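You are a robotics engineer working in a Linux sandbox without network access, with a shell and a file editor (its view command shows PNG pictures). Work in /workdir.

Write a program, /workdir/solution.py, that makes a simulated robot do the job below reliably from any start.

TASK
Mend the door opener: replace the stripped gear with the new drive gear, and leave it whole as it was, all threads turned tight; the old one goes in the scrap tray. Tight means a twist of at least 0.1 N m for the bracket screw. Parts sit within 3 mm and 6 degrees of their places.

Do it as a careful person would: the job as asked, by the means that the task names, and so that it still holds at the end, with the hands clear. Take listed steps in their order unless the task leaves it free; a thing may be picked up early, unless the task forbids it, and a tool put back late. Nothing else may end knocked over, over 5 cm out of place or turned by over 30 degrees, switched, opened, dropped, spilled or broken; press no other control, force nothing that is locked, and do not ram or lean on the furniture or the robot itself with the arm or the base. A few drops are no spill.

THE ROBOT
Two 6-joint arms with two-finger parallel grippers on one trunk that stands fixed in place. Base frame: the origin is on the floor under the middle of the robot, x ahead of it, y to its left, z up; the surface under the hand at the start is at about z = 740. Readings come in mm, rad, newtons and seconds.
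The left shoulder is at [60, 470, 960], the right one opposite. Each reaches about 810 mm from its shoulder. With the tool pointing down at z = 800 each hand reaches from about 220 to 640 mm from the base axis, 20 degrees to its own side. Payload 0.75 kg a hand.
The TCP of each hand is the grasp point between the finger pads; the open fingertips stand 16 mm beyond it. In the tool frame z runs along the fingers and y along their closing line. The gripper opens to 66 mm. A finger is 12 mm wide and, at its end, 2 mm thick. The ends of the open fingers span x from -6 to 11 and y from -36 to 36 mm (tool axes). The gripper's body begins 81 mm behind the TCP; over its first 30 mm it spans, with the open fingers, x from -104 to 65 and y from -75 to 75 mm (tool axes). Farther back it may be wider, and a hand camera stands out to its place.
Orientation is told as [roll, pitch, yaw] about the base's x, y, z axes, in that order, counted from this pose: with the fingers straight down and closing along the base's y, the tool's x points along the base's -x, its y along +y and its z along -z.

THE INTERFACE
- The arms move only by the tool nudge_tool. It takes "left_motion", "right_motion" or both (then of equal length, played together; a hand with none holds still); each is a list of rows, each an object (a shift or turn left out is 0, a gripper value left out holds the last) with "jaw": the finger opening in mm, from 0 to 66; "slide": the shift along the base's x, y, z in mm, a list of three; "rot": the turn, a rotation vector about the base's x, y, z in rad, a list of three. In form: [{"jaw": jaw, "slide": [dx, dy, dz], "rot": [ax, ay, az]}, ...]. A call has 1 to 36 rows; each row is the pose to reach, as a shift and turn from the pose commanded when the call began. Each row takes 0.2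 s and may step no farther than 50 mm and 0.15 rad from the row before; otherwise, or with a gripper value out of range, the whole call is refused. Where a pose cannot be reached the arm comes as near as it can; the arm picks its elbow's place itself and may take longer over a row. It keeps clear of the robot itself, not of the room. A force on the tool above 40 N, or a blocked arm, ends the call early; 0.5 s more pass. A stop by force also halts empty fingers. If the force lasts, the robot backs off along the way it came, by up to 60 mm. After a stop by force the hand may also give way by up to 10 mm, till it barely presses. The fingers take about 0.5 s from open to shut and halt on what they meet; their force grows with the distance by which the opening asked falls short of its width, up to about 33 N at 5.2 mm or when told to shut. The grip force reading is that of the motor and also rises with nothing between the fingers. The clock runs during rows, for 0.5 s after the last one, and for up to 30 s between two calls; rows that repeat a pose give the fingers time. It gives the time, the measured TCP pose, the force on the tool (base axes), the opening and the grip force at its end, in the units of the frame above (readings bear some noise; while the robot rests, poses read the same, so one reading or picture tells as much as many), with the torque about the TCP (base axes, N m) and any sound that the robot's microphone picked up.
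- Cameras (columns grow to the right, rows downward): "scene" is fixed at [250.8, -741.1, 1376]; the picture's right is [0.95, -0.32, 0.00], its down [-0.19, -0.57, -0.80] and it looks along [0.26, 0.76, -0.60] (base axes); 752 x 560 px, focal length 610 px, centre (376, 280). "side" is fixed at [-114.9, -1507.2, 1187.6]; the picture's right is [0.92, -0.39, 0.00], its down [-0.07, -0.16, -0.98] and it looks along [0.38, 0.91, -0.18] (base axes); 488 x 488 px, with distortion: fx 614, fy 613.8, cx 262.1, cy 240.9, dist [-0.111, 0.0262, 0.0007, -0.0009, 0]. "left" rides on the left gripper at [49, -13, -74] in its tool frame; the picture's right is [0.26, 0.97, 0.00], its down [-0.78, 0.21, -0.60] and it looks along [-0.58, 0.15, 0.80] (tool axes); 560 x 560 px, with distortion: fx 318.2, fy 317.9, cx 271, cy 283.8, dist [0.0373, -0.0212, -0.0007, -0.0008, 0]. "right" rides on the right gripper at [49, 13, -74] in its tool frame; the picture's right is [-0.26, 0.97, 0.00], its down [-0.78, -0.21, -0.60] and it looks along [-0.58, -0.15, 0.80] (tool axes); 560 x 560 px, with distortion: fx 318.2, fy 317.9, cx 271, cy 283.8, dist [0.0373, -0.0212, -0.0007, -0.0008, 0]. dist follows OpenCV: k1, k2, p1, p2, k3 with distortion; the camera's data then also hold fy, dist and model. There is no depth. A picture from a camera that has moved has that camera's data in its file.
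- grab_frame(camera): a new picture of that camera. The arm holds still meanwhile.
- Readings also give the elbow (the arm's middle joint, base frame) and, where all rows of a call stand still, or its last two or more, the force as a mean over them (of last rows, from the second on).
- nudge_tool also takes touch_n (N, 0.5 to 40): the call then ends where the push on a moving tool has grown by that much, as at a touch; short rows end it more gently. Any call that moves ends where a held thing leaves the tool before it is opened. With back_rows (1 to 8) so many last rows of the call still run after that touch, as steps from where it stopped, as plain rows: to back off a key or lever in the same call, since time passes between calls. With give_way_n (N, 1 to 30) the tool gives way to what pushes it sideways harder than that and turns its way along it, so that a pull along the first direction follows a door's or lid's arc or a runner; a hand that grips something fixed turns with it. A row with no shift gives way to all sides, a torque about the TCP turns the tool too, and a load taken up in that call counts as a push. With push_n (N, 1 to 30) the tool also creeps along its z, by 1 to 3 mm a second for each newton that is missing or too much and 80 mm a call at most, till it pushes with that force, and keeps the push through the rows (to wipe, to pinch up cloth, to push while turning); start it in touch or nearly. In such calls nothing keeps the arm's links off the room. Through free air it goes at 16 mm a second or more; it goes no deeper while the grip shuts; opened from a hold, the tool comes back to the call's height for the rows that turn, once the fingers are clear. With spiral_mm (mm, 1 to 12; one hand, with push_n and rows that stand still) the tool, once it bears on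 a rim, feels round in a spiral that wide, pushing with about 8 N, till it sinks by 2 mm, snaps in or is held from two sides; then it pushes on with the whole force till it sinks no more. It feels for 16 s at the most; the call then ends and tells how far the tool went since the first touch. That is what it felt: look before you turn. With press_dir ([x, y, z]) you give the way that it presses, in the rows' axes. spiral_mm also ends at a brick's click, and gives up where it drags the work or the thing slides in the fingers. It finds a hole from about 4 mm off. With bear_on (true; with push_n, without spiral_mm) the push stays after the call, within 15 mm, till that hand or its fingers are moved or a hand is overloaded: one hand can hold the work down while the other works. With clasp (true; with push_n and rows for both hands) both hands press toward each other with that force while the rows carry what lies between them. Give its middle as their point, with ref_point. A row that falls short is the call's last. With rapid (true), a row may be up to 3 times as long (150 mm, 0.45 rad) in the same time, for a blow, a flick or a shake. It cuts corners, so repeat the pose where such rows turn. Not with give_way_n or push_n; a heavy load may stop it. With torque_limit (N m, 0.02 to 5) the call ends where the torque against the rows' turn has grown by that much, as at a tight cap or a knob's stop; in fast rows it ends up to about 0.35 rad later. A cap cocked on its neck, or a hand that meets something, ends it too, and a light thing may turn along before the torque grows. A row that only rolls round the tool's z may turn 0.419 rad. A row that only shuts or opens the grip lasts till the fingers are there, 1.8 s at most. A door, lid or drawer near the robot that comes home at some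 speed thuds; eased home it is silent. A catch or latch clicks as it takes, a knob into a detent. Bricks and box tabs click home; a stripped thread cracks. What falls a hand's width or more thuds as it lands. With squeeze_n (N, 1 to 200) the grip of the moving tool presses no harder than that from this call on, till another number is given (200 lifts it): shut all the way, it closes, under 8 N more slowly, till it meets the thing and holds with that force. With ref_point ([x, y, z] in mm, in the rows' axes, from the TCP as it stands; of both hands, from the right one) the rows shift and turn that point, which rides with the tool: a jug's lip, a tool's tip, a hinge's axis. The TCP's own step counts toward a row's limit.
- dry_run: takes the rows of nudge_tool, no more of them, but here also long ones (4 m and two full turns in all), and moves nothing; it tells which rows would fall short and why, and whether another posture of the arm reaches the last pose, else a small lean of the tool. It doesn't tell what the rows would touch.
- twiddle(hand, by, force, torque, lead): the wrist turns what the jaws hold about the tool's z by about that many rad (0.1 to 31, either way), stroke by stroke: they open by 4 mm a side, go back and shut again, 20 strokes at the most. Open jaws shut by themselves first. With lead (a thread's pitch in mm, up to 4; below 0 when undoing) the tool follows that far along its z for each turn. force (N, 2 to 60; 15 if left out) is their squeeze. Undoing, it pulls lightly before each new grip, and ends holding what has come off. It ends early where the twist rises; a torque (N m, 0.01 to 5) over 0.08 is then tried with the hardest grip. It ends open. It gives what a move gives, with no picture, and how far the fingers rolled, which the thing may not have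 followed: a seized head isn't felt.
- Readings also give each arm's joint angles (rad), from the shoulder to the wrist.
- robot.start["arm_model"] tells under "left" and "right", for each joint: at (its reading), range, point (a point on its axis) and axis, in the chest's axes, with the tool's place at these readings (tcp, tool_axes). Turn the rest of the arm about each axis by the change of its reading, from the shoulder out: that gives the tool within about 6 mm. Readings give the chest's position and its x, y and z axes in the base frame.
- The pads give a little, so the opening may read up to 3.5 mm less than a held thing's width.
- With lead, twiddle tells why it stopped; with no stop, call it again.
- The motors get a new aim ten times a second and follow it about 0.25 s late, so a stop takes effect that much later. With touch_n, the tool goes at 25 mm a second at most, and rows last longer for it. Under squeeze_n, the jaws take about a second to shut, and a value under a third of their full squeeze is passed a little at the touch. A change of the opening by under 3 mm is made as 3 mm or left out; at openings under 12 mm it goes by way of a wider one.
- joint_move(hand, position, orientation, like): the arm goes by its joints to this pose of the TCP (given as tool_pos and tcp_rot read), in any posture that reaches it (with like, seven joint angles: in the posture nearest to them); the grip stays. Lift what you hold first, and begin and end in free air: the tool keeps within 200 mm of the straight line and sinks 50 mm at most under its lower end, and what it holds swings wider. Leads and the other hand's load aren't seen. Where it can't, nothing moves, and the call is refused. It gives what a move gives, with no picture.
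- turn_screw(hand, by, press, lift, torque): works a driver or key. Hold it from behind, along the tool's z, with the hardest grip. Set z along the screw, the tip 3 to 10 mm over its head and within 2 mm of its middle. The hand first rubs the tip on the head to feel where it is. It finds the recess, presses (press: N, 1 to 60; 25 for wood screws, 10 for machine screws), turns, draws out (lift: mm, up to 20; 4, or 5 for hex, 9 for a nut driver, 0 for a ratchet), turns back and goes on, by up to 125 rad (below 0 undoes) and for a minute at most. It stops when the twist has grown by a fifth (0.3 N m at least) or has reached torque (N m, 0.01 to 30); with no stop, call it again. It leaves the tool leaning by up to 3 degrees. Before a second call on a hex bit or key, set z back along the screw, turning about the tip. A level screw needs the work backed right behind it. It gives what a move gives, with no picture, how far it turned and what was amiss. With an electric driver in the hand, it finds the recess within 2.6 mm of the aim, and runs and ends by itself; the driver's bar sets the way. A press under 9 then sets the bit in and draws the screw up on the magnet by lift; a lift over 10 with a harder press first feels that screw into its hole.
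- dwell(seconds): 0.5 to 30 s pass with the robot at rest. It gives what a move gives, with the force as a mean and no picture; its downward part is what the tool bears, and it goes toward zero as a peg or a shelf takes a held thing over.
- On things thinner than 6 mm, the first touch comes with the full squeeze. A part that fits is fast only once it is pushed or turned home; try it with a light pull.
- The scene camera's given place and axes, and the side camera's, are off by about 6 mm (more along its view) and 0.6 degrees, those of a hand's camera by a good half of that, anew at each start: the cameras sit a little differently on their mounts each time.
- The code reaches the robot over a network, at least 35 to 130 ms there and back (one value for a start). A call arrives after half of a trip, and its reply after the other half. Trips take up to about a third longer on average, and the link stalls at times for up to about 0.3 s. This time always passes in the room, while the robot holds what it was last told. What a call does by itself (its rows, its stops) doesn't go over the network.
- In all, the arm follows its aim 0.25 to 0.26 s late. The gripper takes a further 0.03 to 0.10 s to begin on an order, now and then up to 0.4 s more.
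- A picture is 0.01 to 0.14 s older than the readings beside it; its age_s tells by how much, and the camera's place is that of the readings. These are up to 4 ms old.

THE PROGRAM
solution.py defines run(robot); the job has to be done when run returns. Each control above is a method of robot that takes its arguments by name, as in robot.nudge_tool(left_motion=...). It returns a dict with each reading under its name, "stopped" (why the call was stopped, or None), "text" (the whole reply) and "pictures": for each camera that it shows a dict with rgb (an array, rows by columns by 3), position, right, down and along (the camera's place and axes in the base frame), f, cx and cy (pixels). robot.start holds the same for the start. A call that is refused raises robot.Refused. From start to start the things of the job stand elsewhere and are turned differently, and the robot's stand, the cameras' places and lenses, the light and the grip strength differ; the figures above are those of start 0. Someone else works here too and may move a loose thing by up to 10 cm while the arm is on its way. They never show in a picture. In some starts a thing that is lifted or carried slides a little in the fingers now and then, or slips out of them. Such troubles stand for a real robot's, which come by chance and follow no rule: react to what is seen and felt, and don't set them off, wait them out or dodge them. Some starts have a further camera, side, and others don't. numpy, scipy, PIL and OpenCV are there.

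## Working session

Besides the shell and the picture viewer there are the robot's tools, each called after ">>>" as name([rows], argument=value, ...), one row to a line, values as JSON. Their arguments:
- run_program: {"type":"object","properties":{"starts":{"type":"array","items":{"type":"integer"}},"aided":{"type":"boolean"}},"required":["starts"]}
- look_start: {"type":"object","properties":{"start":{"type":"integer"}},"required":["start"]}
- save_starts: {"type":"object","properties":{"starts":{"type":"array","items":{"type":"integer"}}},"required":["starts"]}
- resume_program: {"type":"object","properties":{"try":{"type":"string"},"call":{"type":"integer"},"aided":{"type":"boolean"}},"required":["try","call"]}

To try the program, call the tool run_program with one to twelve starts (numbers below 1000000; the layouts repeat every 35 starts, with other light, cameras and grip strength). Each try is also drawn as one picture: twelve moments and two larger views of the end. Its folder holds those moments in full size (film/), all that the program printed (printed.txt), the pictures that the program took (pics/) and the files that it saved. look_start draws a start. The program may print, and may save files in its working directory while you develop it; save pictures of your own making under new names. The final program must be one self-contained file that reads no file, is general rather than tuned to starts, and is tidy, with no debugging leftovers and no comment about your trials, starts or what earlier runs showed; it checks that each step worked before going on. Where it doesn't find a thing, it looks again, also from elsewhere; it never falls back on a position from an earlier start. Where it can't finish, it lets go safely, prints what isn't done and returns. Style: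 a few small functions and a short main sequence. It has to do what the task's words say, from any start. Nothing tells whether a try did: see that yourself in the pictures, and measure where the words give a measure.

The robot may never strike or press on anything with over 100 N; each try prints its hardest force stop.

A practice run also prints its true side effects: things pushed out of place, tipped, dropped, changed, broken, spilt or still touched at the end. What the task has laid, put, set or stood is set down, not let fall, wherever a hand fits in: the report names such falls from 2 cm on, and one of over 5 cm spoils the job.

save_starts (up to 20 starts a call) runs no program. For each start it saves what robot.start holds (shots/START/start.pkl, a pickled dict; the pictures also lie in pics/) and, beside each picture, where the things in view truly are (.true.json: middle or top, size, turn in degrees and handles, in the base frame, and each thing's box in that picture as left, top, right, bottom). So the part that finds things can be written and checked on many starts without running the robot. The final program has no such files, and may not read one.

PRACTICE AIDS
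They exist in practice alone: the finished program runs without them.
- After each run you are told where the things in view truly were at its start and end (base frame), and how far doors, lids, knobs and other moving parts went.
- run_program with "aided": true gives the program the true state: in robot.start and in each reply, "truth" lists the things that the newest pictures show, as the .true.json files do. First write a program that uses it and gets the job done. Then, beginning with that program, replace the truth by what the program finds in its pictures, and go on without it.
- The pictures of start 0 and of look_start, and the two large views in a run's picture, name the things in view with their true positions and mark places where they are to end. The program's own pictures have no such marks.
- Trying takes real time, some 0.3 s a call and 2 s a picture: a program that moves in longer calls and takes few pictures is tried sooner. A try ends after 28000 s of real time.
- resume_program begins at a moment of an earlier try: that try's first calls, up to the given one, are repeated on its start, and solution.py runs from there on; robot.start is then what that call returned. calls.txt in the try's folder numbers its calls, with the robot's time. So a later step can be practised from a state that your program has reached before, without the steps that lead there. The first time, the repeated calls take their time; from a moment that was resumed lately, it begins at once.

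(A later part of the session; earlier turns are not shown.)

```bash
cd /workdir; ls; ls dev dev/p; wc -l dev/*.py dev/p/*.py; cat dev/p/a_vision.py
```

```text
dev
pics
runs
shots
solution.py
start0
dev:
a.png
b.png
ba0.py
ba1.py
core.py
core_old.py
e1.py
e10.py
e11.py
e12.py
e13.py
e14.py
e15.py
e16.py
e17.py
e18.py
e19.py
e2.py
e20.py
e21.py
e22.py
e3.py
e4.py
e5.py
e6.py
e7.py
e8.py
e9.py
f0.py
f1.py
f2.py
fits.pkl
harness.py
k1.py
k2.py
kin.py
last.py
lg.py
mk.py
p
plot.py
s1.png
s2.png
s3.png
sid.py
t1.py
tool.py
util.py
vis.py
x.py
xlib.py

dev/p:
a_vision.py
b_things.py
    31 dev/ba0.py
    76 dev/ba1.py
   410 dev/core.py
   410 dev/core_old.py
    17 dev/e1.py
    15 dev/e10.py
    25 dev/e11.py
    20 dev/e12.py
    14 dev/e13.py
    25 dev/e14.py
    28 dev/e15.py
    23 dev/e16.py
    19 dev/e17.py
    16 dev/e18.py
    15 dev/e19.py
    20 dev/e2.py
    13 dev/e20.py
    16 dev/e21.py
    16 dev/e22.py
    25 dev/e3.py
    15 dev/e4.py
    16 dev/e5.py
    17 dev/e6.py
    23 dev/e7.py
     7 dev/e8.py
     8 dev/e9.py
    22 dev/f0.py
    32 dev/f1.py
    49 dev/f2.py
    38 dev/harness.py
    22 dev/k1.py
    19 dev/k2.py
    22 dev/kin.py
    11 dev/last.py
    11 dev/lg.py
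     8 dev/mk.py
    14 dev/plot.py
    20 dev/sid.py
    14 dev/t1.py
    19 dev/tool.py
    19 dev/util.py
   111 dev/vis.py
    53 dev/x.py
    44 dev/xlib.py
   269 dev/p/a_vision.py
    47 dev/p/b_things.py
  2164 total
"""Replace the stripped drive gear of the door opener.

Lengths are in mm, angles in rad, poses are 4 x 4 matrices in the base frame.
"""
import copy

import cv2
import numpy as np
from numpy.linalg import inv, norm
from scipy.spatial.transform import Rotation

TABLE = 740.
UP = np.array([0., 0, 1])
DOWN = np.diag([-1., 1., -1.])


class Failed(Exception):
    """A step did not work."""


# ---------------------------------------------------------------- poses

def turn(v):
    return Rotation.from_rotvec(v).as_matrix()


def turn_of(R):
    return Rotation.from_matrix(R).as_rotvec()


def pose(p=(0, 0, 0), R=np.eye(3)):
    T = np.eye(4)
    T[:3, :3], T[:3, 3] = R, p
    return T


def apply(T, P):
    return np.asarray(P, float) @ T[:3, :3].T + T[:3, 3]


def gap_to(A, B):
    """The shift and turn that take pose A to pose B."""
    return np.r_[B[:3, 3] - A[:3, 3], turn_of(B[:3, :3] @ A[:3, :3].T)]


def moved(T, d):
    return pose(T[:3, 3] + d[:3], turn(d[3:]) @ T[:3, :3])


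def raised(T, dz):
    return pose(UP * dz) @ T


def heading(v):
    return np.arctan2(v[1], v[0])


def level(p, yaw=0.):
    return pose(p, turn(UP * yaw))


def pointing(yaw, tilt=0.):
    """Axes of a hand that points down, tilted toward the heading yaw."""
    return turn(UP * yaw) @ turn([0, -tilt, 0]) @ DOWN


def spread(*sigma):
    return np.diag(np.square(np.array(sigma, float)))


# ---------------------------------------------------------------- pictures

MAP = np.stack(np.meshgrid(np.arange(150, 800, 2.), np.arange(-700, 700, 2.)), -1)


class View:
    """A picture with the pose of its camera."""

    def __init__(self, picture, T=None):
        self.rgb = np.asarray(picture['rgb'], np.float32)
        self.img = cv2.GaussianBlur(self.rgb, (0, 0), .8)
        self.f = np.array([picture['f'], picture.get('fy', picture['f'])])
        self.c = np.array([picture['cx'], picture['cy']]) - .5
        self.dist = np.array(picture.get('dist', np.zeros(5)), float)
        axes = turn(turn_of(np.array([picture['right'], picture['down'], picture['along']]).T))
        self.T = pose(picture['position'], axes) if T is None else T
        self.hidden = np.zeros(self.rgb.shape[:2], np.uint8)

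    def coarser(self, p, grain):
        """This view with pixels of at least grain mm at the point p."""
        size = min(round(len(self.rgb) * norm(p - self.T[:3, 3]) / self.f[0] / grain), len(self.rgb))
        view, k = copy.copy(self), size / len(self.rgb)
        view.rgb, view.hidden = (cv2.resize(a, None, fx=k, fy=k, interpolation=cv2.INTER_AREA)
                                 for a in (self.rgb, self.hidden))
        view.img, view.f, view.c = cv2.GaussianBlur(view.rgb, (0, 0), 1.), self.f * k, (self.c + .5) * k - .5
        return view

    def project(self, P):
        q = (P - self.T[:3, 3]) @ self.T[:3, :3]
        x, y = np.moveaxis(q[..., :2] / np.maximum(q[..., 2:], 1.), -1, 0)
        k1, k2, p1, p2, _ = self.dist
        r = np.minimum(x * x + y * y, 2.)
        g = 1 + k1 * r + k2 * r * r
        return self.c + self.f * np.stack([x * g + 2 * p1 * x * y + p2 * (r + 2 * x * x),
                                           y * g + 2 * p2 * x * y + p1 * (r + 2 * y * y)], -1)

    def ray(self, u):
        K = np.array([[self.f[0], 0, self.c[0]], [0, self.f[1], self.c[1]], [0, 0, 1]])
        d = self.T[:3, :3] @ np.r_[cv2.undistortPoints(np.array([[u]], float), K, self.dist).ravel(), 1]
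        return d / norm(d)

    def colour(self, u):
        m = np.asarray(u, np.float32)
        return cv2.remap(self.img, m[..., 0], m[..., 1], cv2.INTER_LINEAR, borderMode=cv2.BORDER_REPLICATE)

    def shows(self, u):
        h, w = self.hidden.shape
        x, y = np.clip(u[..., 0], 0, w - 1).astype(int), np.clip(u[..., 1], 0, h - 1).astype(int)
        return (x > 2) & (x < w - 3) & (y > 2) & (y < h - 3) & (self.hidden[y, x] == 0)

    def hide(self, P):
        hull = cv2.convexHull(np.clip(self.project(P), -3000, 3000).astype(np.int32))
        cv2.fillConvexPoly(self.hidden, hull, 1)
        cv2.polylines(self.hidden, [hull], True, 1, 9)

    def plan(self, z):
        """Red, green and blue on the map's cells at the height z; zero where nothing is seen."""
        u = self.project(np.dstack([MAP, np.full(MAP.shape[:2], z)]))
        return np.moveaxis(self.colour(u) * self.shows(u)[..., None], -1, 0)

    def patches(self, colour, z, size, bridge=6):
        """Level poses of the patches of a colour that measure about size at the height z."""
        mask = cv2.morphologyEx(colour(*self.plan(z)).astype(np.uint8), cv2.MORPH_OPEN, np.ones((3, 3)))
        mask = cv2.morphologyEx(mask, cv2.MORPH_CLOSE, np.ones((bridge // 2, bridge // 2)))
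        for contour in cv2.findContours(mask, cv2.RETR_EXTERNAL, cv2.CHAIN_APPROX_SIMPLE)[0]:
            middle, sides, angle = cv2.minAreaRect(MAP[contour[:, 0, 1], contour[:, 0, 0]].astype(np.float32))
            ratio = np.sort(sides) / np.sort(size)
            if ratio.min() > .55 and ratio.max() < 1.9:
                yield level([*middle, z], np.radians(angle + 90 * (sides[0] > sides[1])))


def red(r, g, b):
    return r > 2.1 * g + 5


def blue(r, g, b):
    return b > 1.25 * r + 8


def yellow(r, g, b):
    return (g > .76 * r) & (b < .55 * g) & (r > 80)


def brown(r, g, b):
    return (r > 1.15 * g) & (r < 1.9 * g) & (g > 1.1 * b) & (r > 35)


def wood(r, g, b):
    return brown(r, g, b) & (g > 1.25 * np.median(g[brown(r, g, b)]))


def white(r, g, b):
    return (b > .55 * r) & (b > 1.7 * np.median(b[brown(r, g, b)]))


def grey(r, g, b):
    return (r < 1.25 * b) & (b < 1.25 * r) & ~white(r, g, b)


# ---------------------------------------------------------------- outlines
# One row for each sample of an edge: point, tangent, outward direction, the colour that the inside
# has more of, and the height of the wall below the edge.

BLUE, RED, WOOD, LIGHT = np.array([[-1, 0, 1], [1, -1, 0], [.8, .4, -.7], [.33, .33, .33]])
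WHITE = np.array([0, .3, .7])


def line(a, b, out, cue, wall=0., step=5.):
    a, b = np.array(a, float), np.array(b, float)
    n = max(2, int(norm(b - a) / step))
    return np.hstack([a + np.outer((np.arange(n) + .5) / n, b - a),
                      np.tile(np.r_[(b - a) / norm(b - a), out, cue, wall], (n, 1))])


def ring(r, z, cue, wall=0., n=24, at=(0, 0)):
    a = np.arange(n) * 2 * np.pi / n
    out = np.stack([np.cos(a), np.sin(a), 0 * a], 1)
    return np.hstack([out * r + [*at, z], np.cross(UP, out), out, np.tile(np.r_[cue, wall], (n, 1))])


def oblong(x, y, z, cue, wall=0., corner=0., step=5.):
    return np.vstack([line((s * x, corner - y, z), (s * x, y - corner, z), (s, 0, 0), cue, wall, step) for s in (-1, 1)]
                     + [line((corner - x, s * y, z), (x - corner, s * y, z), (0, s, 0), cue, wall, step) for s in (-1, 1)])


def placed(E, T):
    return np.hstack([apply(T, E[:, :3]), E[:, 3:6] @ T[:3, :3].T, E[:, 6:9] @ T[:3, :3].T, E[:, 9:]])


def lay(view, E, T):
    """The points of the outline E that bound it in this view, their pixels and outward normals."""
    P = E[:, :3].copy()
    P[:, 2] -= E[:, 12] * (np.sum((apply(inv(T), view.T[:3, 3]) - P) * E[:, 6:9], 1) > 0)
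    u, along, out = (view.project(apply(T, P + d)) for d in (0, E[:, 3:6] * .1, E[:, 6:9] * .1))
    n = (along - u)[:, ::-1] * [1, -1]
    return P, u, n * (np.sign(np.sum(n * (out - u), 1)) / (norm(n, axis=1) + 1e-9))[:, None]


def match(view, E, u, n, reach, least):
    """How far along its normal each sample meets a fitting edge, and how clear that is."""
    d = np.arange(-reach - 2, reach + 2.01, .5)
    probe = u[:, None] + d[:, None] * n[:, None]
    side = (n[:, ::-1] * [1, -1])[:, None]
    c = sum(np.einsum('ndk,nk->nd', view.colour(probe + k * side), E[:, 9:12]) for k in (-1.5, 0, 1.5)) / 3
    s = (c[:, :-6] - c[:, 6:]) * view.shows(probe[:, 3:-3])
    a, b, c, d = s[:, :-2], s[:, 1:-1], s[:, 2:], d[4:-4]
    peak = (b >= a) & (b >= c) & (a > 0) & (c > 0) & (b > least)
    best = np.arange(len(s)), np.argmax(peak * b * np.exp(-.35 * (d / reach) ** 2), 1)
    a, b, c = a[best], b[best], c[best]
    return d[best[1]] + .25 * (a - c) / np.minimum(a - 2 * b + c, -1e-6), peak[best] * np.minimum(b / (3 * least), 1)


def fit(view, E, expected, pivot, doubt, first=None, reaches=(10, 7, 5, 3, 2, 2), least=7):
    """Fit an outline's pose to a view. Gives the pose, the share that matches, and the doubt left."""
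    T = expected if first is None else first
    local, prior = apply(inv(expected), pivot), inv(doubt)
    for reach in reaches:
        P, u, n = lay(view, E, T)
        seen = view.shows(u)
        if seen.sum() < max(6, .15 * len(E)):
            return expected, 0., doubt
        P, u, n = P[seen], u[seen], n[seen]
        off, w = match(view, E[seen], u, n, reach, least)
        goal = u + off[:, None] * n
        for scale in (reach / 2, reach / 3, reach / 4):
            X, c = apply(T, P), apply(T, local)
            u = view.project(X)
            r = np.sum((goal - u) * n, 1)
            g = np.stack([np.sum((view.project(X + e * .1) - u) * n, 1) * 10 for e in np.eye(3)], 1)
            J, W = np.hstack([g, np.cross(X - c, g)]), .5 * w / (1 + (r / max(scale, .6)) ** 2) ** 2
            H = J.T @ (J * W[:, None]) + prior
            d = np.linalg.solve(H, J.T @ (W * r) - prior @ np.r_[c - pivot, gap_to(expected, T)[3:]])
            T = pose(c + d[:3], turn(d[3:])) @ pose(-c) @ T
    return T, np.average((w > 0) & (abs(r) < 1.2), weights=1 / (((n @ n.T) ** 8).sum(1) + 10)), inv(H)


def sweep(view, E, T, span, step=3, count=3):
    """The likeliest poses among those that T gives when it is swung about the camera."""
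    _, u, n = lay(view, E, T)
    seen = view.shows(u)
    if seen.sum() < 6:
        return [T]
    g = np.arange(-span, span + 1, step)
    shifts = np.stack(np.meshgrid(g, g), -1).reshape(-1, 1, 2)
    at = u + shifts
    s = np.einsum('snk,nk->sn', view.colour(at - 4 * n) - view.colour(at + 4 * n), E[:, 9:12])
    score = (np.clip(s, -15, 40) * view.shows(at) / (((n @ n.T) ** 8 * seen).sum(1) + 10)).sum(1)
    middle, eye, poses = u[seen].mean(0), view.T[:3, 3], []
    for _ in range(count):
        best = shifts[np.argmax(score), 0]
        score[norm(shifts[:, 0] - best, axis=1) < 9] = -np.inf
        poses.append(pose(eye, turn(np.cross(view.ray(middle), view.ray(middle + best)))) @ pose(-eye) @ T)
    return poses


def best_fit(fits):
    return max(fits, key=lambda f: f[1], default=(None, 0., None))
```

```bash
cd /workdir/dev; cat p/b_things.py; cat core.py
```

```text
# ---------------------------------------------------------------- the things
# Each frame has its origin in the middle of the thing's underside; the opener's lies under its shaft.

PLATE = np.vstack([
    line((-60.3, -90, 18), (-60.3, 200, 18), (-1, 0, 0), BLUE, 2),
    line((-60, -90.1, 18), (105, -90.1, 18), (0, -1, 0), BLUE, 2, 4),
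    line((-60, 200.9, 18), (105, 200.9, 18), (0, 1, 0), BLUE, 2, 4),
    line((105.1, -90, 48.7), (105.1, 120, 48.7), (1, 0, 0), BLUE),
    line((-75.5, -105, 13), (-75.5, 216, 13), (-1, 0, 0), WOOD, 0, 6),
    line((-75, -105.4, 13), (119, -105.4, 13), (0, -1, 0), WOOD, 0, 6),
    line((-75, 216.3, 13), (119, 216.3, 13), (0, 1, 0), WOOD, 0, 6)])
BRACKET = oblong(20, 72, 3.5, BLUE, 3.5, step=2)
BRACKET = BRACKET[abs(BRACKET[:, 1]) > 43]
HEAD = ring(5.4, 0, -BLUE, n=16)


class Thing:
    """What a thing looks like, how it is held, and where it was last seen."""

    def __init__(self, name, edges, colour, size, face, grain=.1, bridge=6, seat=0., pinch=0., width=0.):
        self.name, self.edges, self.colour, self.size, self.face = name, edges, colour, size, face
        self.grain, self.bridge, self.seat, self.pinch, self.width = grain, bridge, seat, pinch, width
        self.round, self.T = size[0] == size[1], None

    def fit(self, view, T, doubt, reaches=(7, 5, 3, 2, 2)):
        return fit(view.coarser(T[:3, 3], self.grain), self.edges, T, T[:3, 3], doubt, reaches=reaches)

    def guesses(self, view, z):
        """Poses at the height z that the patches of the thing's colour suggest."""
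        for T in view.patches(self.colour, z + self.face, self.size, self.bridge):
            T = raised(T, -self.face)
            yield from [level(T[:3, 3])] if self.round else [T, T @ level([0, 0, 0], np.pi)]


def make_things():
    gear = dict(size=(71, 71), face=12, grain=1.5, seat=34, pinch=21, width=28.4)
    return dict(
        opener=Thing('opener', np.vstack([PLATE, placed(BRACKET, pose(UP * 72))]), blue, (40, 144), 77, bridge=70),
        cap=Thing('shaft cap', ring(11.45, 17, RED, 17), red, (25, 25), 12, .5, seat=102, pinch=11, width=22.4),
        sprocket=Thing('sprocket', ring(22.6, 3, BLUE, 3, 36), grey, (48, 48), 3, 2.2, seat=85, pinch=14, width=22.4),
        bracket=Thing('bracket', BRACKET, blue, (40, 144), 5, .4, 30, seat=72, pinch=7, width=39.8),
        old=Thing('stripped gear', np.vstack([ring(34, 13, WOOD, 13, 48)]), yellow, **gear),
        new=Thing('new gear', np.vstack([ring(34, 13, WHITE, 13, 48), ring(6.3, 30, -LIGHT, n=12)]), white, **gear),
        tray=Thing('scrap tray', oblong(55, 65, 28, RED, 0, 14), red, (110, 130), 22, 1),
        block=Thing('block', oblong(35, 81, 70, WOOD, 0, 3), wood, (70, 162), 70, 1))


import pickle
import cv2
import numpy as np
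from numpy.linalg import inv, norm
from scipy.spatial.transform import Rotation
np.set_printoptions(precision=2, suppress=True, linewidth=200)

DOWN = np.diag([-1., 1., -1.])
BLUE, RED, WOOD = np.array([-1., 0, 1]), np.array([1., -1, 0]), np.array([.8, .4, -.7])
LIGHT = np.ones(3) / 3
UP = np.array([0., 0, 1])


def turn(v):
    return Rotation.from_rotvec(v).as_matrix()


def turn_of(R):
    return Rotation.from_matrix(R).as_rotvec()


def pose(p=(0, 0, 0), R=np.eye(3)):
    T = np.eye(4)
    T[:3, :3], T[:3, 3] = R, p
    return T


def apply(T, P):
    return np.asarray(P, float) @ T[:3, :3].T + T[:3, 3]


def gap_to(A, B):
    """Shift and turn that take pose A to pose B."""
    return np.r_[B[:3, 3] - A[:3, 3], turn_of(B[:3, :3] @ A[:3, :3].T)]


def moved(T, d):
    return pose(T[:3, 3] + d[:3], turn(d[3:]) @ T[:3, :3])


def raised(T, dz):
    return pose(UP * dz) @ T


class View:
    def __init__(self, pic, T=None):
        self.rgb = np.asarray(pic['rgb'], np.float32)
        self.img = cv2.GaussianBlur(self.rgb, (0, 0), 0.8)
        self.f = np.array([pic['f'], pic.get('fy', pic['f'])])
        self.c = np.array([pic['cx'], pic['cy']]) - 0.5
        self.dist = np.array(pic.get('dist', np.zeros(5)), float)
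        axes = turn(turn_of(np.array([pic['right'], pic['down'], pic['along']]).T))
        self.T = pose(pic['position'], axes) if T is None else T
        self.hidden = np.zeros(self.rgb.shape[:2], np.uint8)

    def project(self, P):
        q = (P - self.T[:3, 3]) @ self.T[:3, :3]
        x, y = np.moveaxis(q[..., :2] / np.maximum(q[..., 2:], 1.), -1, 0)
        k1, k2, p1, p2, _ = self.dist
        r = np.minimum(x * x + y * y, 2.)
        g = 1 + k1 * r + k2 * r * r
        return self.c + self.f * np.stack([x * g + 2 * p1 * x * y + p2 * (r + 2 * x * x),
                                           y * g + 2 * p2 * x * y + p1 * (r + 2 * y * y)], -1)

    def ray(self, u):
        K = np.array([[self.f[0], 0, self.c[0]], [0, self.f[1], self.c[1]], [0, 0, 1]])
        x = cv2.undistortPoints(np.array(u, float).reshape(-1, 1, 2), K, self.dist).reshape(np.shape(u))
        return np.concatenate([x, np.ones_like(x[..., :1])], -1) @ self.T[:3, :3].T

    def on_plane(self, u, z):
        d = self.ray(u)
        return self.T[:3, 3] + d * (z - self.T[2, 3]) / d[..., 2:]

    def colour(self, u):
        m = np.asarray(u, np.float32).reshape(-1, u.shape[-2], 2)
        return cv2.remap(self.img, m[..., 0], m[..., 1], cv2.INTER_LINEAR,
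                         borderMode=cv2.BORDER_REPLICATE).reshape(*u.shape[:-1], 3)

    def shows(self, u):
        h, w = self.hidden.shape
        x, y = np.clip(u[..., 0], 0, w - 1).astype(int), np.clip(u[..., 1], 0, h - 1).astype(int)
        return (x > 3) & (x < w - 4) & (y > 3) & (y < h - 4) & (self.hidden[y, x] == 0)

    def hide(self, P, margin=4):
        hull = cv2.convexHull(np.clip(self.project(P), -3000, 3000).astype(np.int32))
        cv2.fillConvexPoly(self.hidden, hull, 1)
        cv2.polylines(self.hidden, [hull], True, 1, 2 * margin + 1)


def line(a, b, out, cue, drop=0., step=5.):
    a, b = np.array(a, float), np.array(b, float)
    n = max(2, int(norm(b - a) / step))
    return np.hstack([a + np.outer((np.arange(n) + .5) / n, b - a),
                      np.tile(np.r_[(b - a) / norm(b - a), out, cue, drop], (n, 1))])


def ring(r, z, cue, drop=0., n=24, at=(0, 0)):
    a = np.arange(n) * 2 * np.pi / n
    out = np.stack([np.cos(a), np.sin(a), 0 * a], 1)
    return np.hstack([out * r + [*at, z], np.cross(UP, out), out, np.tile(np.r_[cue, drop], (n, 1))])


def box(x0, x1, y0, y1, z, cue, drop=0., step=5.):
    return np.vstack([line((x, y0, z), (x, y1, z), (s, 0, 0), cue, drop, step) for x, s in ((x0, -1), (x1, 1))]
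                     + [line((x0, y, z), (x1, y, z), (0, s, 0), cue, drop, step) for y, s in ((y0, -1), (y1, 1))])


def placed(E, T):
    return np.hstack([apply(T, E[:, :3]), E[:, 3:6] @ T[:3, :3].T, E[:, 6:9] @ T[:3, :3].T, E[:, 9:]])


def lay(view, E, T):
    P = E[:, :3].copy()
    P[:, 2] -= E[:, 12] * (np.sum((apply(inv(T), view.T[:3, 3]) - P) * E[:, 6:9], 1) > 0)
    u, along, out = (view.project(apply(T, P + d)) for d in (0, E[:, 3:6] * .1, E[:, 6:9] * .1))
    n = (along - u)[:, ::-1] * [1, -1]
    n *= (np.sign(np.sum(n * (out - u), 1)) / (norm(n, axis=1) + 1e-9))[:, None]
    return P, u, n


def match(view, E, u, n, reach, least):
    d = np.arange(-reach - 2, reach + 2.01, .5)
    probe = u[:, None] + d[:, None] * n[:, None]
    side = (n[:, ::-1] * [1, -1])[:, None]
    c = sum(np.einsum('ndk,nk->nd', view.colour(probe + k * side), E[:, 9:12]) for k in (-1.5, 0, 1.5)) / 3
    s, d = (c[:, :-6] - c[:, 6:]) * view.shows(probe[:, 3:-3]), d[3:-3]
    a, b, c, d = s[:, :-2], s[:, 1:-1], s[:, 2:], d[1:-1]
    peak = (b >= a) & (b >= c) & (a > 0) & (c > 0) & (b > least)
    best = np.arange(len(s)), np.argmax(peak * b * np.exp(-.35 * (d / reach) ** 2), 1)
    a, b, c = a[best], b[best], c[best]
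    return d[best[1]] + .25 * (a - c) / np.minimum(a - 2 * b + c, -1e-6), peak[best] * np.minimum(b / (3 * least), 1)


def fit(view, E, T0, pivot, cov, first=None, reaches=(10, 7, 5, 3, 2, 2), least=7):
    T = T0 if first is None else first
    local, prior = apply(inv(T0), pivot), inv(cov)
    for reach in reaches:
        P, u, n = lay(view, E, T)
        seen = view.shows(u)
        if seen.sum() < 6:
            return T0, 0., cov
        P, u, n = P[seen], u[seen], n[seen]
        off, w = match(view, E[seen], u, n, reach, least)
        goal = u + off[:, None] * n
        for scale in (reach / 2, reach / 3, reach / 4):
            X, c = apply(T, P), apply(T, local)
            u = view.project(X)
            r = np.sum((goal - u) * n, 1)
            g = np.stack([np.sum((view.project(X + e * .1) - u) * n, 1) * 10 for e in np.eye(3)], 1)
            J, W = np.hstack([g, np.cross(X - c, g)]), .5 * w / (1 + (r / max(scale, .6)) ** 2) ** 2
            H = J.T @ (J * W[:, None]) + prior
            d = np.linalg.solve(H, J.T @ (W * r) - prior @ np.r_[c - pivot, gap_to(T0, T)[3:]])
            T = pose(c + d[:3], turn(d[3:])) @ pose(-c) @ T
    crowd = ((n @ n.T) ** 8).sum(1) + 10
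    return T, np.average((w > 0) & (abs(r) < 1.2), weights=1 / crowd), inv(H)


def sweep(view, E, T, span, step=3, count=3):
    """The likeliest poses among those that T gives when it is swung about the camera."""
    _, u, n = lay(view, E, T)
    seen = view.shows(u)
    if seen.sum() < 6:
        return [T]
    g = np.arange(-span, span + 1, step)
    shifts = np.stack(np.meshgrid(g, g), -1).reshape(-1, 1, 2)
    at = u + shifts
    s = np.einsum('snk,nk->sn', view.colour(at - 4 * n) - view.colour(at + 4 * n), E[:, 9:12])
    score = (np.clip(s, -15, 40) * view.shows(at) / (((n @ n.T) ** 8 * seen).sum(1) + 10)).sum(1)
    mid, eye, poses = u[seen].mean(0), view.T[:3, 3], []
    for _ in range(count):
        best = shifts[np.argmax(score), 0]
        score[norm(shifts[:, 0] - best, axis=1) < 9] = -np.inf
        a, b = view.ray(mid), view.ray(mid + best)
        poses.append(pose(eye, turn(np.cross(a, b) / norm(a) / norm(b))) @ pose(-eye) @ T)
    return poses


def spread(*sigma):
    return np.diag(np.square(np.array(sigma, float)))


PLATE = np.vstack([
    line((-60.3, -90, 758), (-60.3, 200, 758), (-1, 0, 0), BLUE, 2),
    line((-60, -90.1, 758), (105, -90.1, 758), (0, -1, 0), BLUE, 2, 4),
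    line((-60, 200.9, 758), (105, 200.9, 758), (0, 1, 0), BLUE, 2, 4),
    line((105.1, -90, 788.7), (105.1, 120, 788.7), (1, 0, 0), BLUE),
    line((-75.5, -105, 753), (-75.5, 216, 753), (-1, 0, 0), WOOD, 0, 6),
    line((-75, -105.4, 753), (119, -105.4, 753), (0, -1, 0), WOOD, 0, 6),
    line((-75, 216.3, 753), (119, 216.3, 753), (0, 1, 0), WOOD, 0, 6)])
BRACKET = np.vstack([line((-20, s * 72, 815.5), (20, s * 72, 815.5), (0, s, 0), BLUE, 3.5, 2) for s in (-1, 1)]
                    + [line((t * 20, s * 44, 815.5), (t * 20, s * 70, 815.5), (t, 0, 0), BLUE, 3.5, 2)
                       for s in (-1, 1) for t in (-1, 1)])
HEADS = np.vstack([ring(5.4, 818.3, -BLUE, 0, 12, (0, s * 58)) for s in (-1, 1)])
CAP = ring(11.45, 859, RED, 17)


def finger_outline(gap):
    E = []
    for s in (-1, 1):
        near, far = np.array([8.9, s * (gap / 2 + 1.3), 16]), np.array([-1.2, s * gap / 2, 16])
        back, flank = np.array([-14.7, s * 4.1, -40]), np.array([4., s * 9.05, -20])
        E += [line(far + [1, 0, 0], far + [9, 0, 0], (0, -s, 0), -LIGHT, 0, .5),
              line(far + .05 * back, far + .9 * back, (0, -s, 0), -LIGHT, 0, 2.5),
              line(near + .1 * flank, near + .8 * flank, (1, 0, .5), -LIGHT, 0, 1.6)]
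    return np.vstack(E)


def finger_bulk(gap, s):
    return np.array([(x, s * (gap / 2 + y), z) for x, y, z in
                     ((-1.2, 0, 16), (8.9, 0, 16), (8.9, 1.5, 16), (-27, 7, -55), (17, 7, -55), (18, 24, -30), (-20, 40, -45))])


class Robot:
    """Keeps the newest readings."""
    def __init__(self, robot):
        self.robot, self.now, self.log, self.notes = robot, robot.start, [('start', {}, robot.start)], []

    def call(self, name, **kw):
        reply = getattr(self.robot, name)(**kw)
        if 'left_tool_pos' in reply:
            self.now = reply
        self.log.append((name, kw, reply))
        return reply

    def picture(self, camera):
        return self.call('grab_frame', camera=camera)['pictures'][camera]


class Arm:
    JOINTS = [0, 1, 3, 4, 5, 6]
    BAND = np.array([.003, .015, .003, .002, .002, .002])

    def __init__(self, bot, name, start):
        self.bot, self.name = bot, name
        model, chest = start['arm_model'][name], np.array(start['chest position'])
        self.q0, self.limits = np.array(model['at'])[self.JOINTS], np.array(model['range'])[self.JOINTS]
        self.points, axes = np.array(model['point'])[self.JOINTS] + chest, np.array(model['axis'])[self.JOINTS]
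        self.axes = axes / norm(axes, axis=1)[:, None]
        self.T0 = pose(model['tcp'] + chest, turn(turn_of(np.array(model['tool_axes']).T)))
        self.shoulder = self.points[1]
        self.mount = inv(self.reading(start)) @ View(start['pictures'][name]).T
        self.bias, self.doubt = np.zeros(9), spread(.02, .04, .04, .06, .05, .02, 10, 10, 4)
        self.sag, self.seen_at = np.array([0, .018, .006, 0, 0, 0]), self.joints()
        self.aim = self.reading_at(self.joints() - self.sag)

    def get(self, key):
        return np.array(self.bot.now[f'{self.name}_{key}'])

    def joints(self):
        return self.get('joint angles')[self.JOINTS]

    def reading(self, reply=None):
        reply = reply or self.bot.now
        return pose(reply[self.name + '_tool_pos'],
                    Rotation.from_euler('xyz', reply[self.name + '_tcp_rot']).as_matrix() @ DOWN)

    def forward(self, q):
        T, axes, points = np.eye(4), [], []
        for a, p, E in zip(self.axes, self.points, turn(self.axes * (q - self.q0)[:, None])):
            axes.append(T[:3, :3] @ a)
            points.append(apply(T, p))
            T = T @ pose(p - E @ p, E)
        T = T @ self.T0
        return T, np.vstack([np.cross(axes, T[:3, 3] - points).T, np.transpose(axes)])

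    def inverse(self, T, q):
        for _ in range(60):
            now, J = self.forward(q)
            d = np.linalg.solve(J, gap_to(now, T))
            q = q + d / max(1., abs(d).max() / .3)
            q[2] = max(q[2], .05)
            if abs(d).max() < 1e-5:
                return q
        return None

    def true(self, q=None):
        rest = inv(self.forward(self.joints())[0]) @ self.reading()
        return pose(self.bias[6:]) @ self.forward((self.joints() if q is None else q) + self.bias[:6])[0] @ rest

    def joints_for(self, T, guess=None):
        q = self.joints()
        rest = inv(self.forward(q)[0]) @ self.reading()
        out = self.inverse(pose(-self.bias[6:]) @ T @ inv(rest), (q if guess is None else guess) + self.bias[:6])
        return None if out is None else out - self.bias[:6]

    def view(self):
        view = View(self.bot.picture(self.name), self.true() @ self.mount)
        for s in (-1, 1):
            view.hide(apply(self.true(), finger_bulk(self.get('finger_gap'), s)))
        return view

    def calibrate(self):
        view, E = View(self.bot.picture(self.name), self.mount), finger_outline(self.get('finger_gap'))
        tip = np.array([0, 0, 10.])
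        T, good, _ = max((fit(view, E, np.eye(4), tip, spread(5, 5, 5, .005, .005, .005), pose(apply(T, tip) - tip), least=4)
                          for T in sweep(view, E, np.eye(4), 40, 2)), key=lambda f: f[1])
        print('calibrate', self.name, gap_to(np.eye(4), T), good)
        if good > .85:
            self.mount = inv(T) @ self.mount
        return good > .85

    def locate(self, E, where, view=None):
        """Correct the arm's bias from the outline E of a thing that is known to be at where."""
        view, q, tool = view or self.view(), self.joints(), self.true()
        drift = np.r_[np.full(6, .0005) + .012 * abs(q - self.seen_at)[[0, 1, 2, 2, 2, 5]] * [1, 1, 1, 1, 1, .2], .2, .2, .2]
        doubt = self.doubt + spread(*drift)
        H = np.hstack([self.forward(q + self.bias[:6])[1], np.eye(6)[:, :3]])
        S = H @ doubt @ H.T + spread(.1, .1, .1, .001, .001, .001)
        wide = np.sqrt(np.trace(S[:3, :3])) > 4
        fits = [fit(view, E, where, tool[:3, 3], S, T) for T in (sweep(view, E, where, 60, 3, 4) if wide else []) + [where]]
        T, good, C = max(fits, key=lambda f: f[1])
        target = where @ inv(T) @ tool
        d = gap_to(tool, target)
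        print('  locate', self.name, 'd', d[:3], np.degrees(d[3:]), 'good %.2f' % good, 'sd', np.sqrt(np.diag(C))[:3])
        if good < .45:
            return None
        K = doubt @ H.T @ inv(S)
        for _ in range(3):
            self.bias = self.bias + K @ gap_to(self.true(), target)
        self.doubt, self.seen_at = doubt - K @ (S - C) @ K.T, q
        view.T = self.true() @ self.mount
        self.bot.notes.append((len(self.bot.log) - 1, view.T, self.true()))
        return view

    def motors_at(self, A, guess):
        """The joint readings that go with the tool reading A."""
        rest = inv(self.forward(self.joints())[0]) @ self.reading()
        return self.inverse(A @ inv(rest), guess)

    def reading_at(self, q):
        return self.forward(q)[0] @ inv(self.forward(self.joints())[0]) @ self.reading()

    def sync(self):
        """Make the commanded pose known again."""
        self.aim = self.reading_at(self.joints() - self.sag)
        self.bot.call('joint_move', hand=self.name, position=self.aim[:3, 3].tolist(),
                      orientation=Rotation.from_matrix(self.aim[:3, :3] @ DOWN).as_euler('xyz').tolist(),
                      like=np.insert(self.joints(), 2, 0).tolist())

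    def send(self, steps, jaw=None, **options):
        rows = [dict(slide=d[:3].tolist(), rot=d[3:].tolist(), **({} if jaw is None else {'jaw': jaw})) for d in steps]
        reply = self.bot.call('nudge_tool', **{self.name + '_motion': rows}, **options)
        known = not reply['stopped'] and 'push_n' not in options
        self.aim = moved(self.aim, steps[-1]) if known else self.reading_at(self.joints() - self.sag)
        return reply

    def solve(self, T, q, shoulder=None):
        """Joint readings for the true pose T; with the shoulder given, the lean gives way."""
        goal = self.joints_for(T, q)
        if goal is None:
            raise RuntimeError('out of reach')
        if shoulder is not None:
            goal[1] = shoulder
            for _ in range(4):
                weight = np.array([1, 1, 1, 30, 30, 30.])
                J = np.delete(self.forward(goal + self.bias[:6])[1], 1, 1) * weight[:, None]
                goal += np.insert(np.linalg.lstsq(J, gap_to(self.true(goal), T) * weight, rcond=None)[0], 1, 0)
        return goal

    def go(self, T, speed=25., stiff=False, free=True, **options):
        """Move straight to the true pose T, leading each joint by its sag and friction."""
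        q, now = self.joints(), self.true()
        d = gap_to(now, T)
        n = int(max(1, np.ceil(norm(d[:3]) / speed), np.ceil(norm(d[3:]) / .11)))
        share = np.arange(1, n + 1) / n
        if n > 1:
            share = np.r_[share[:-1], 1 - .3 / n, 1 - .08 / n, 1]
        steps, last, way = [], q, np.zeros(6)
        for s in share:
            goal = self.solve(moved(now, d * s), last, q[1] if stiff else None)
            way = np.clip(way + (goal - last) / .004, -1, 1)
            steps.append(gap_to(self.aim, self.reading_at(goal - self.sag + self.BAND * way)))
            last = goal
        if n > 1:
            steps.insert(0, steps[0] * .5)
        reply = self.send(steps + steps[-1:], **options)
        if free and not reply['stopped']:
            off = self.joints() - self.motors_at(self.aim, self.joints())
            slid = (abs(way) == 1) & ((self.joints() - q) * way > .005)
            seen = np.where(slid, off + self.BAND * way, np.clip(self.sag, off - self.BAND, off + self.BAND))
            self.sag = self.sag + .3 * (seen - self.sag)
        return reply

    def settle(self, T, tolerance=.7, tries=5):
        for k in range(tries):
            d = gap_to(self.true(), T)
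            if norm(d[:3] * [1, 1, .6]) < tolerance and norm(d[3:]) < .025:
                break
            self.go(T, stiff=abs(self.solve(T, self.joints())[1] - self.joints()[1]) < .015)

    def wrist(self):
        return self.joints()[5] * np.sign(self.axes[5] @ self.T0[:3, 2])

    def roll(self, angle, wait=0, **options):
        n = int(np.ceil(abs(angle) / .4))
        return self.send([np.r_[0, 0, 0, self.aim[:3, 2] * angle * k / n] for k in [0] * wait + list(range(1, n + 1))], **options)

    def jaw(self, gap, rows=2, **options):
        return self.send([np.zeros(6)] * rows, gap, **options)

    def show(self, tag=''):
        T = self.true()
        print(tag, 't', self.bot.now['clock'], 'true', T[:3, 3], 'tilt', np.degrees(T[:2, 2]), 'F', self.get('ft_force'), 'M', self.get('moment'),
              'gap', self.get('finger_gap'), self.get('gripper_force'), 'stop', self.bot.now['stopped'])


def upright(p, yaw):
    return pose(p, turn(UP * yaw) @ DOWN)
```

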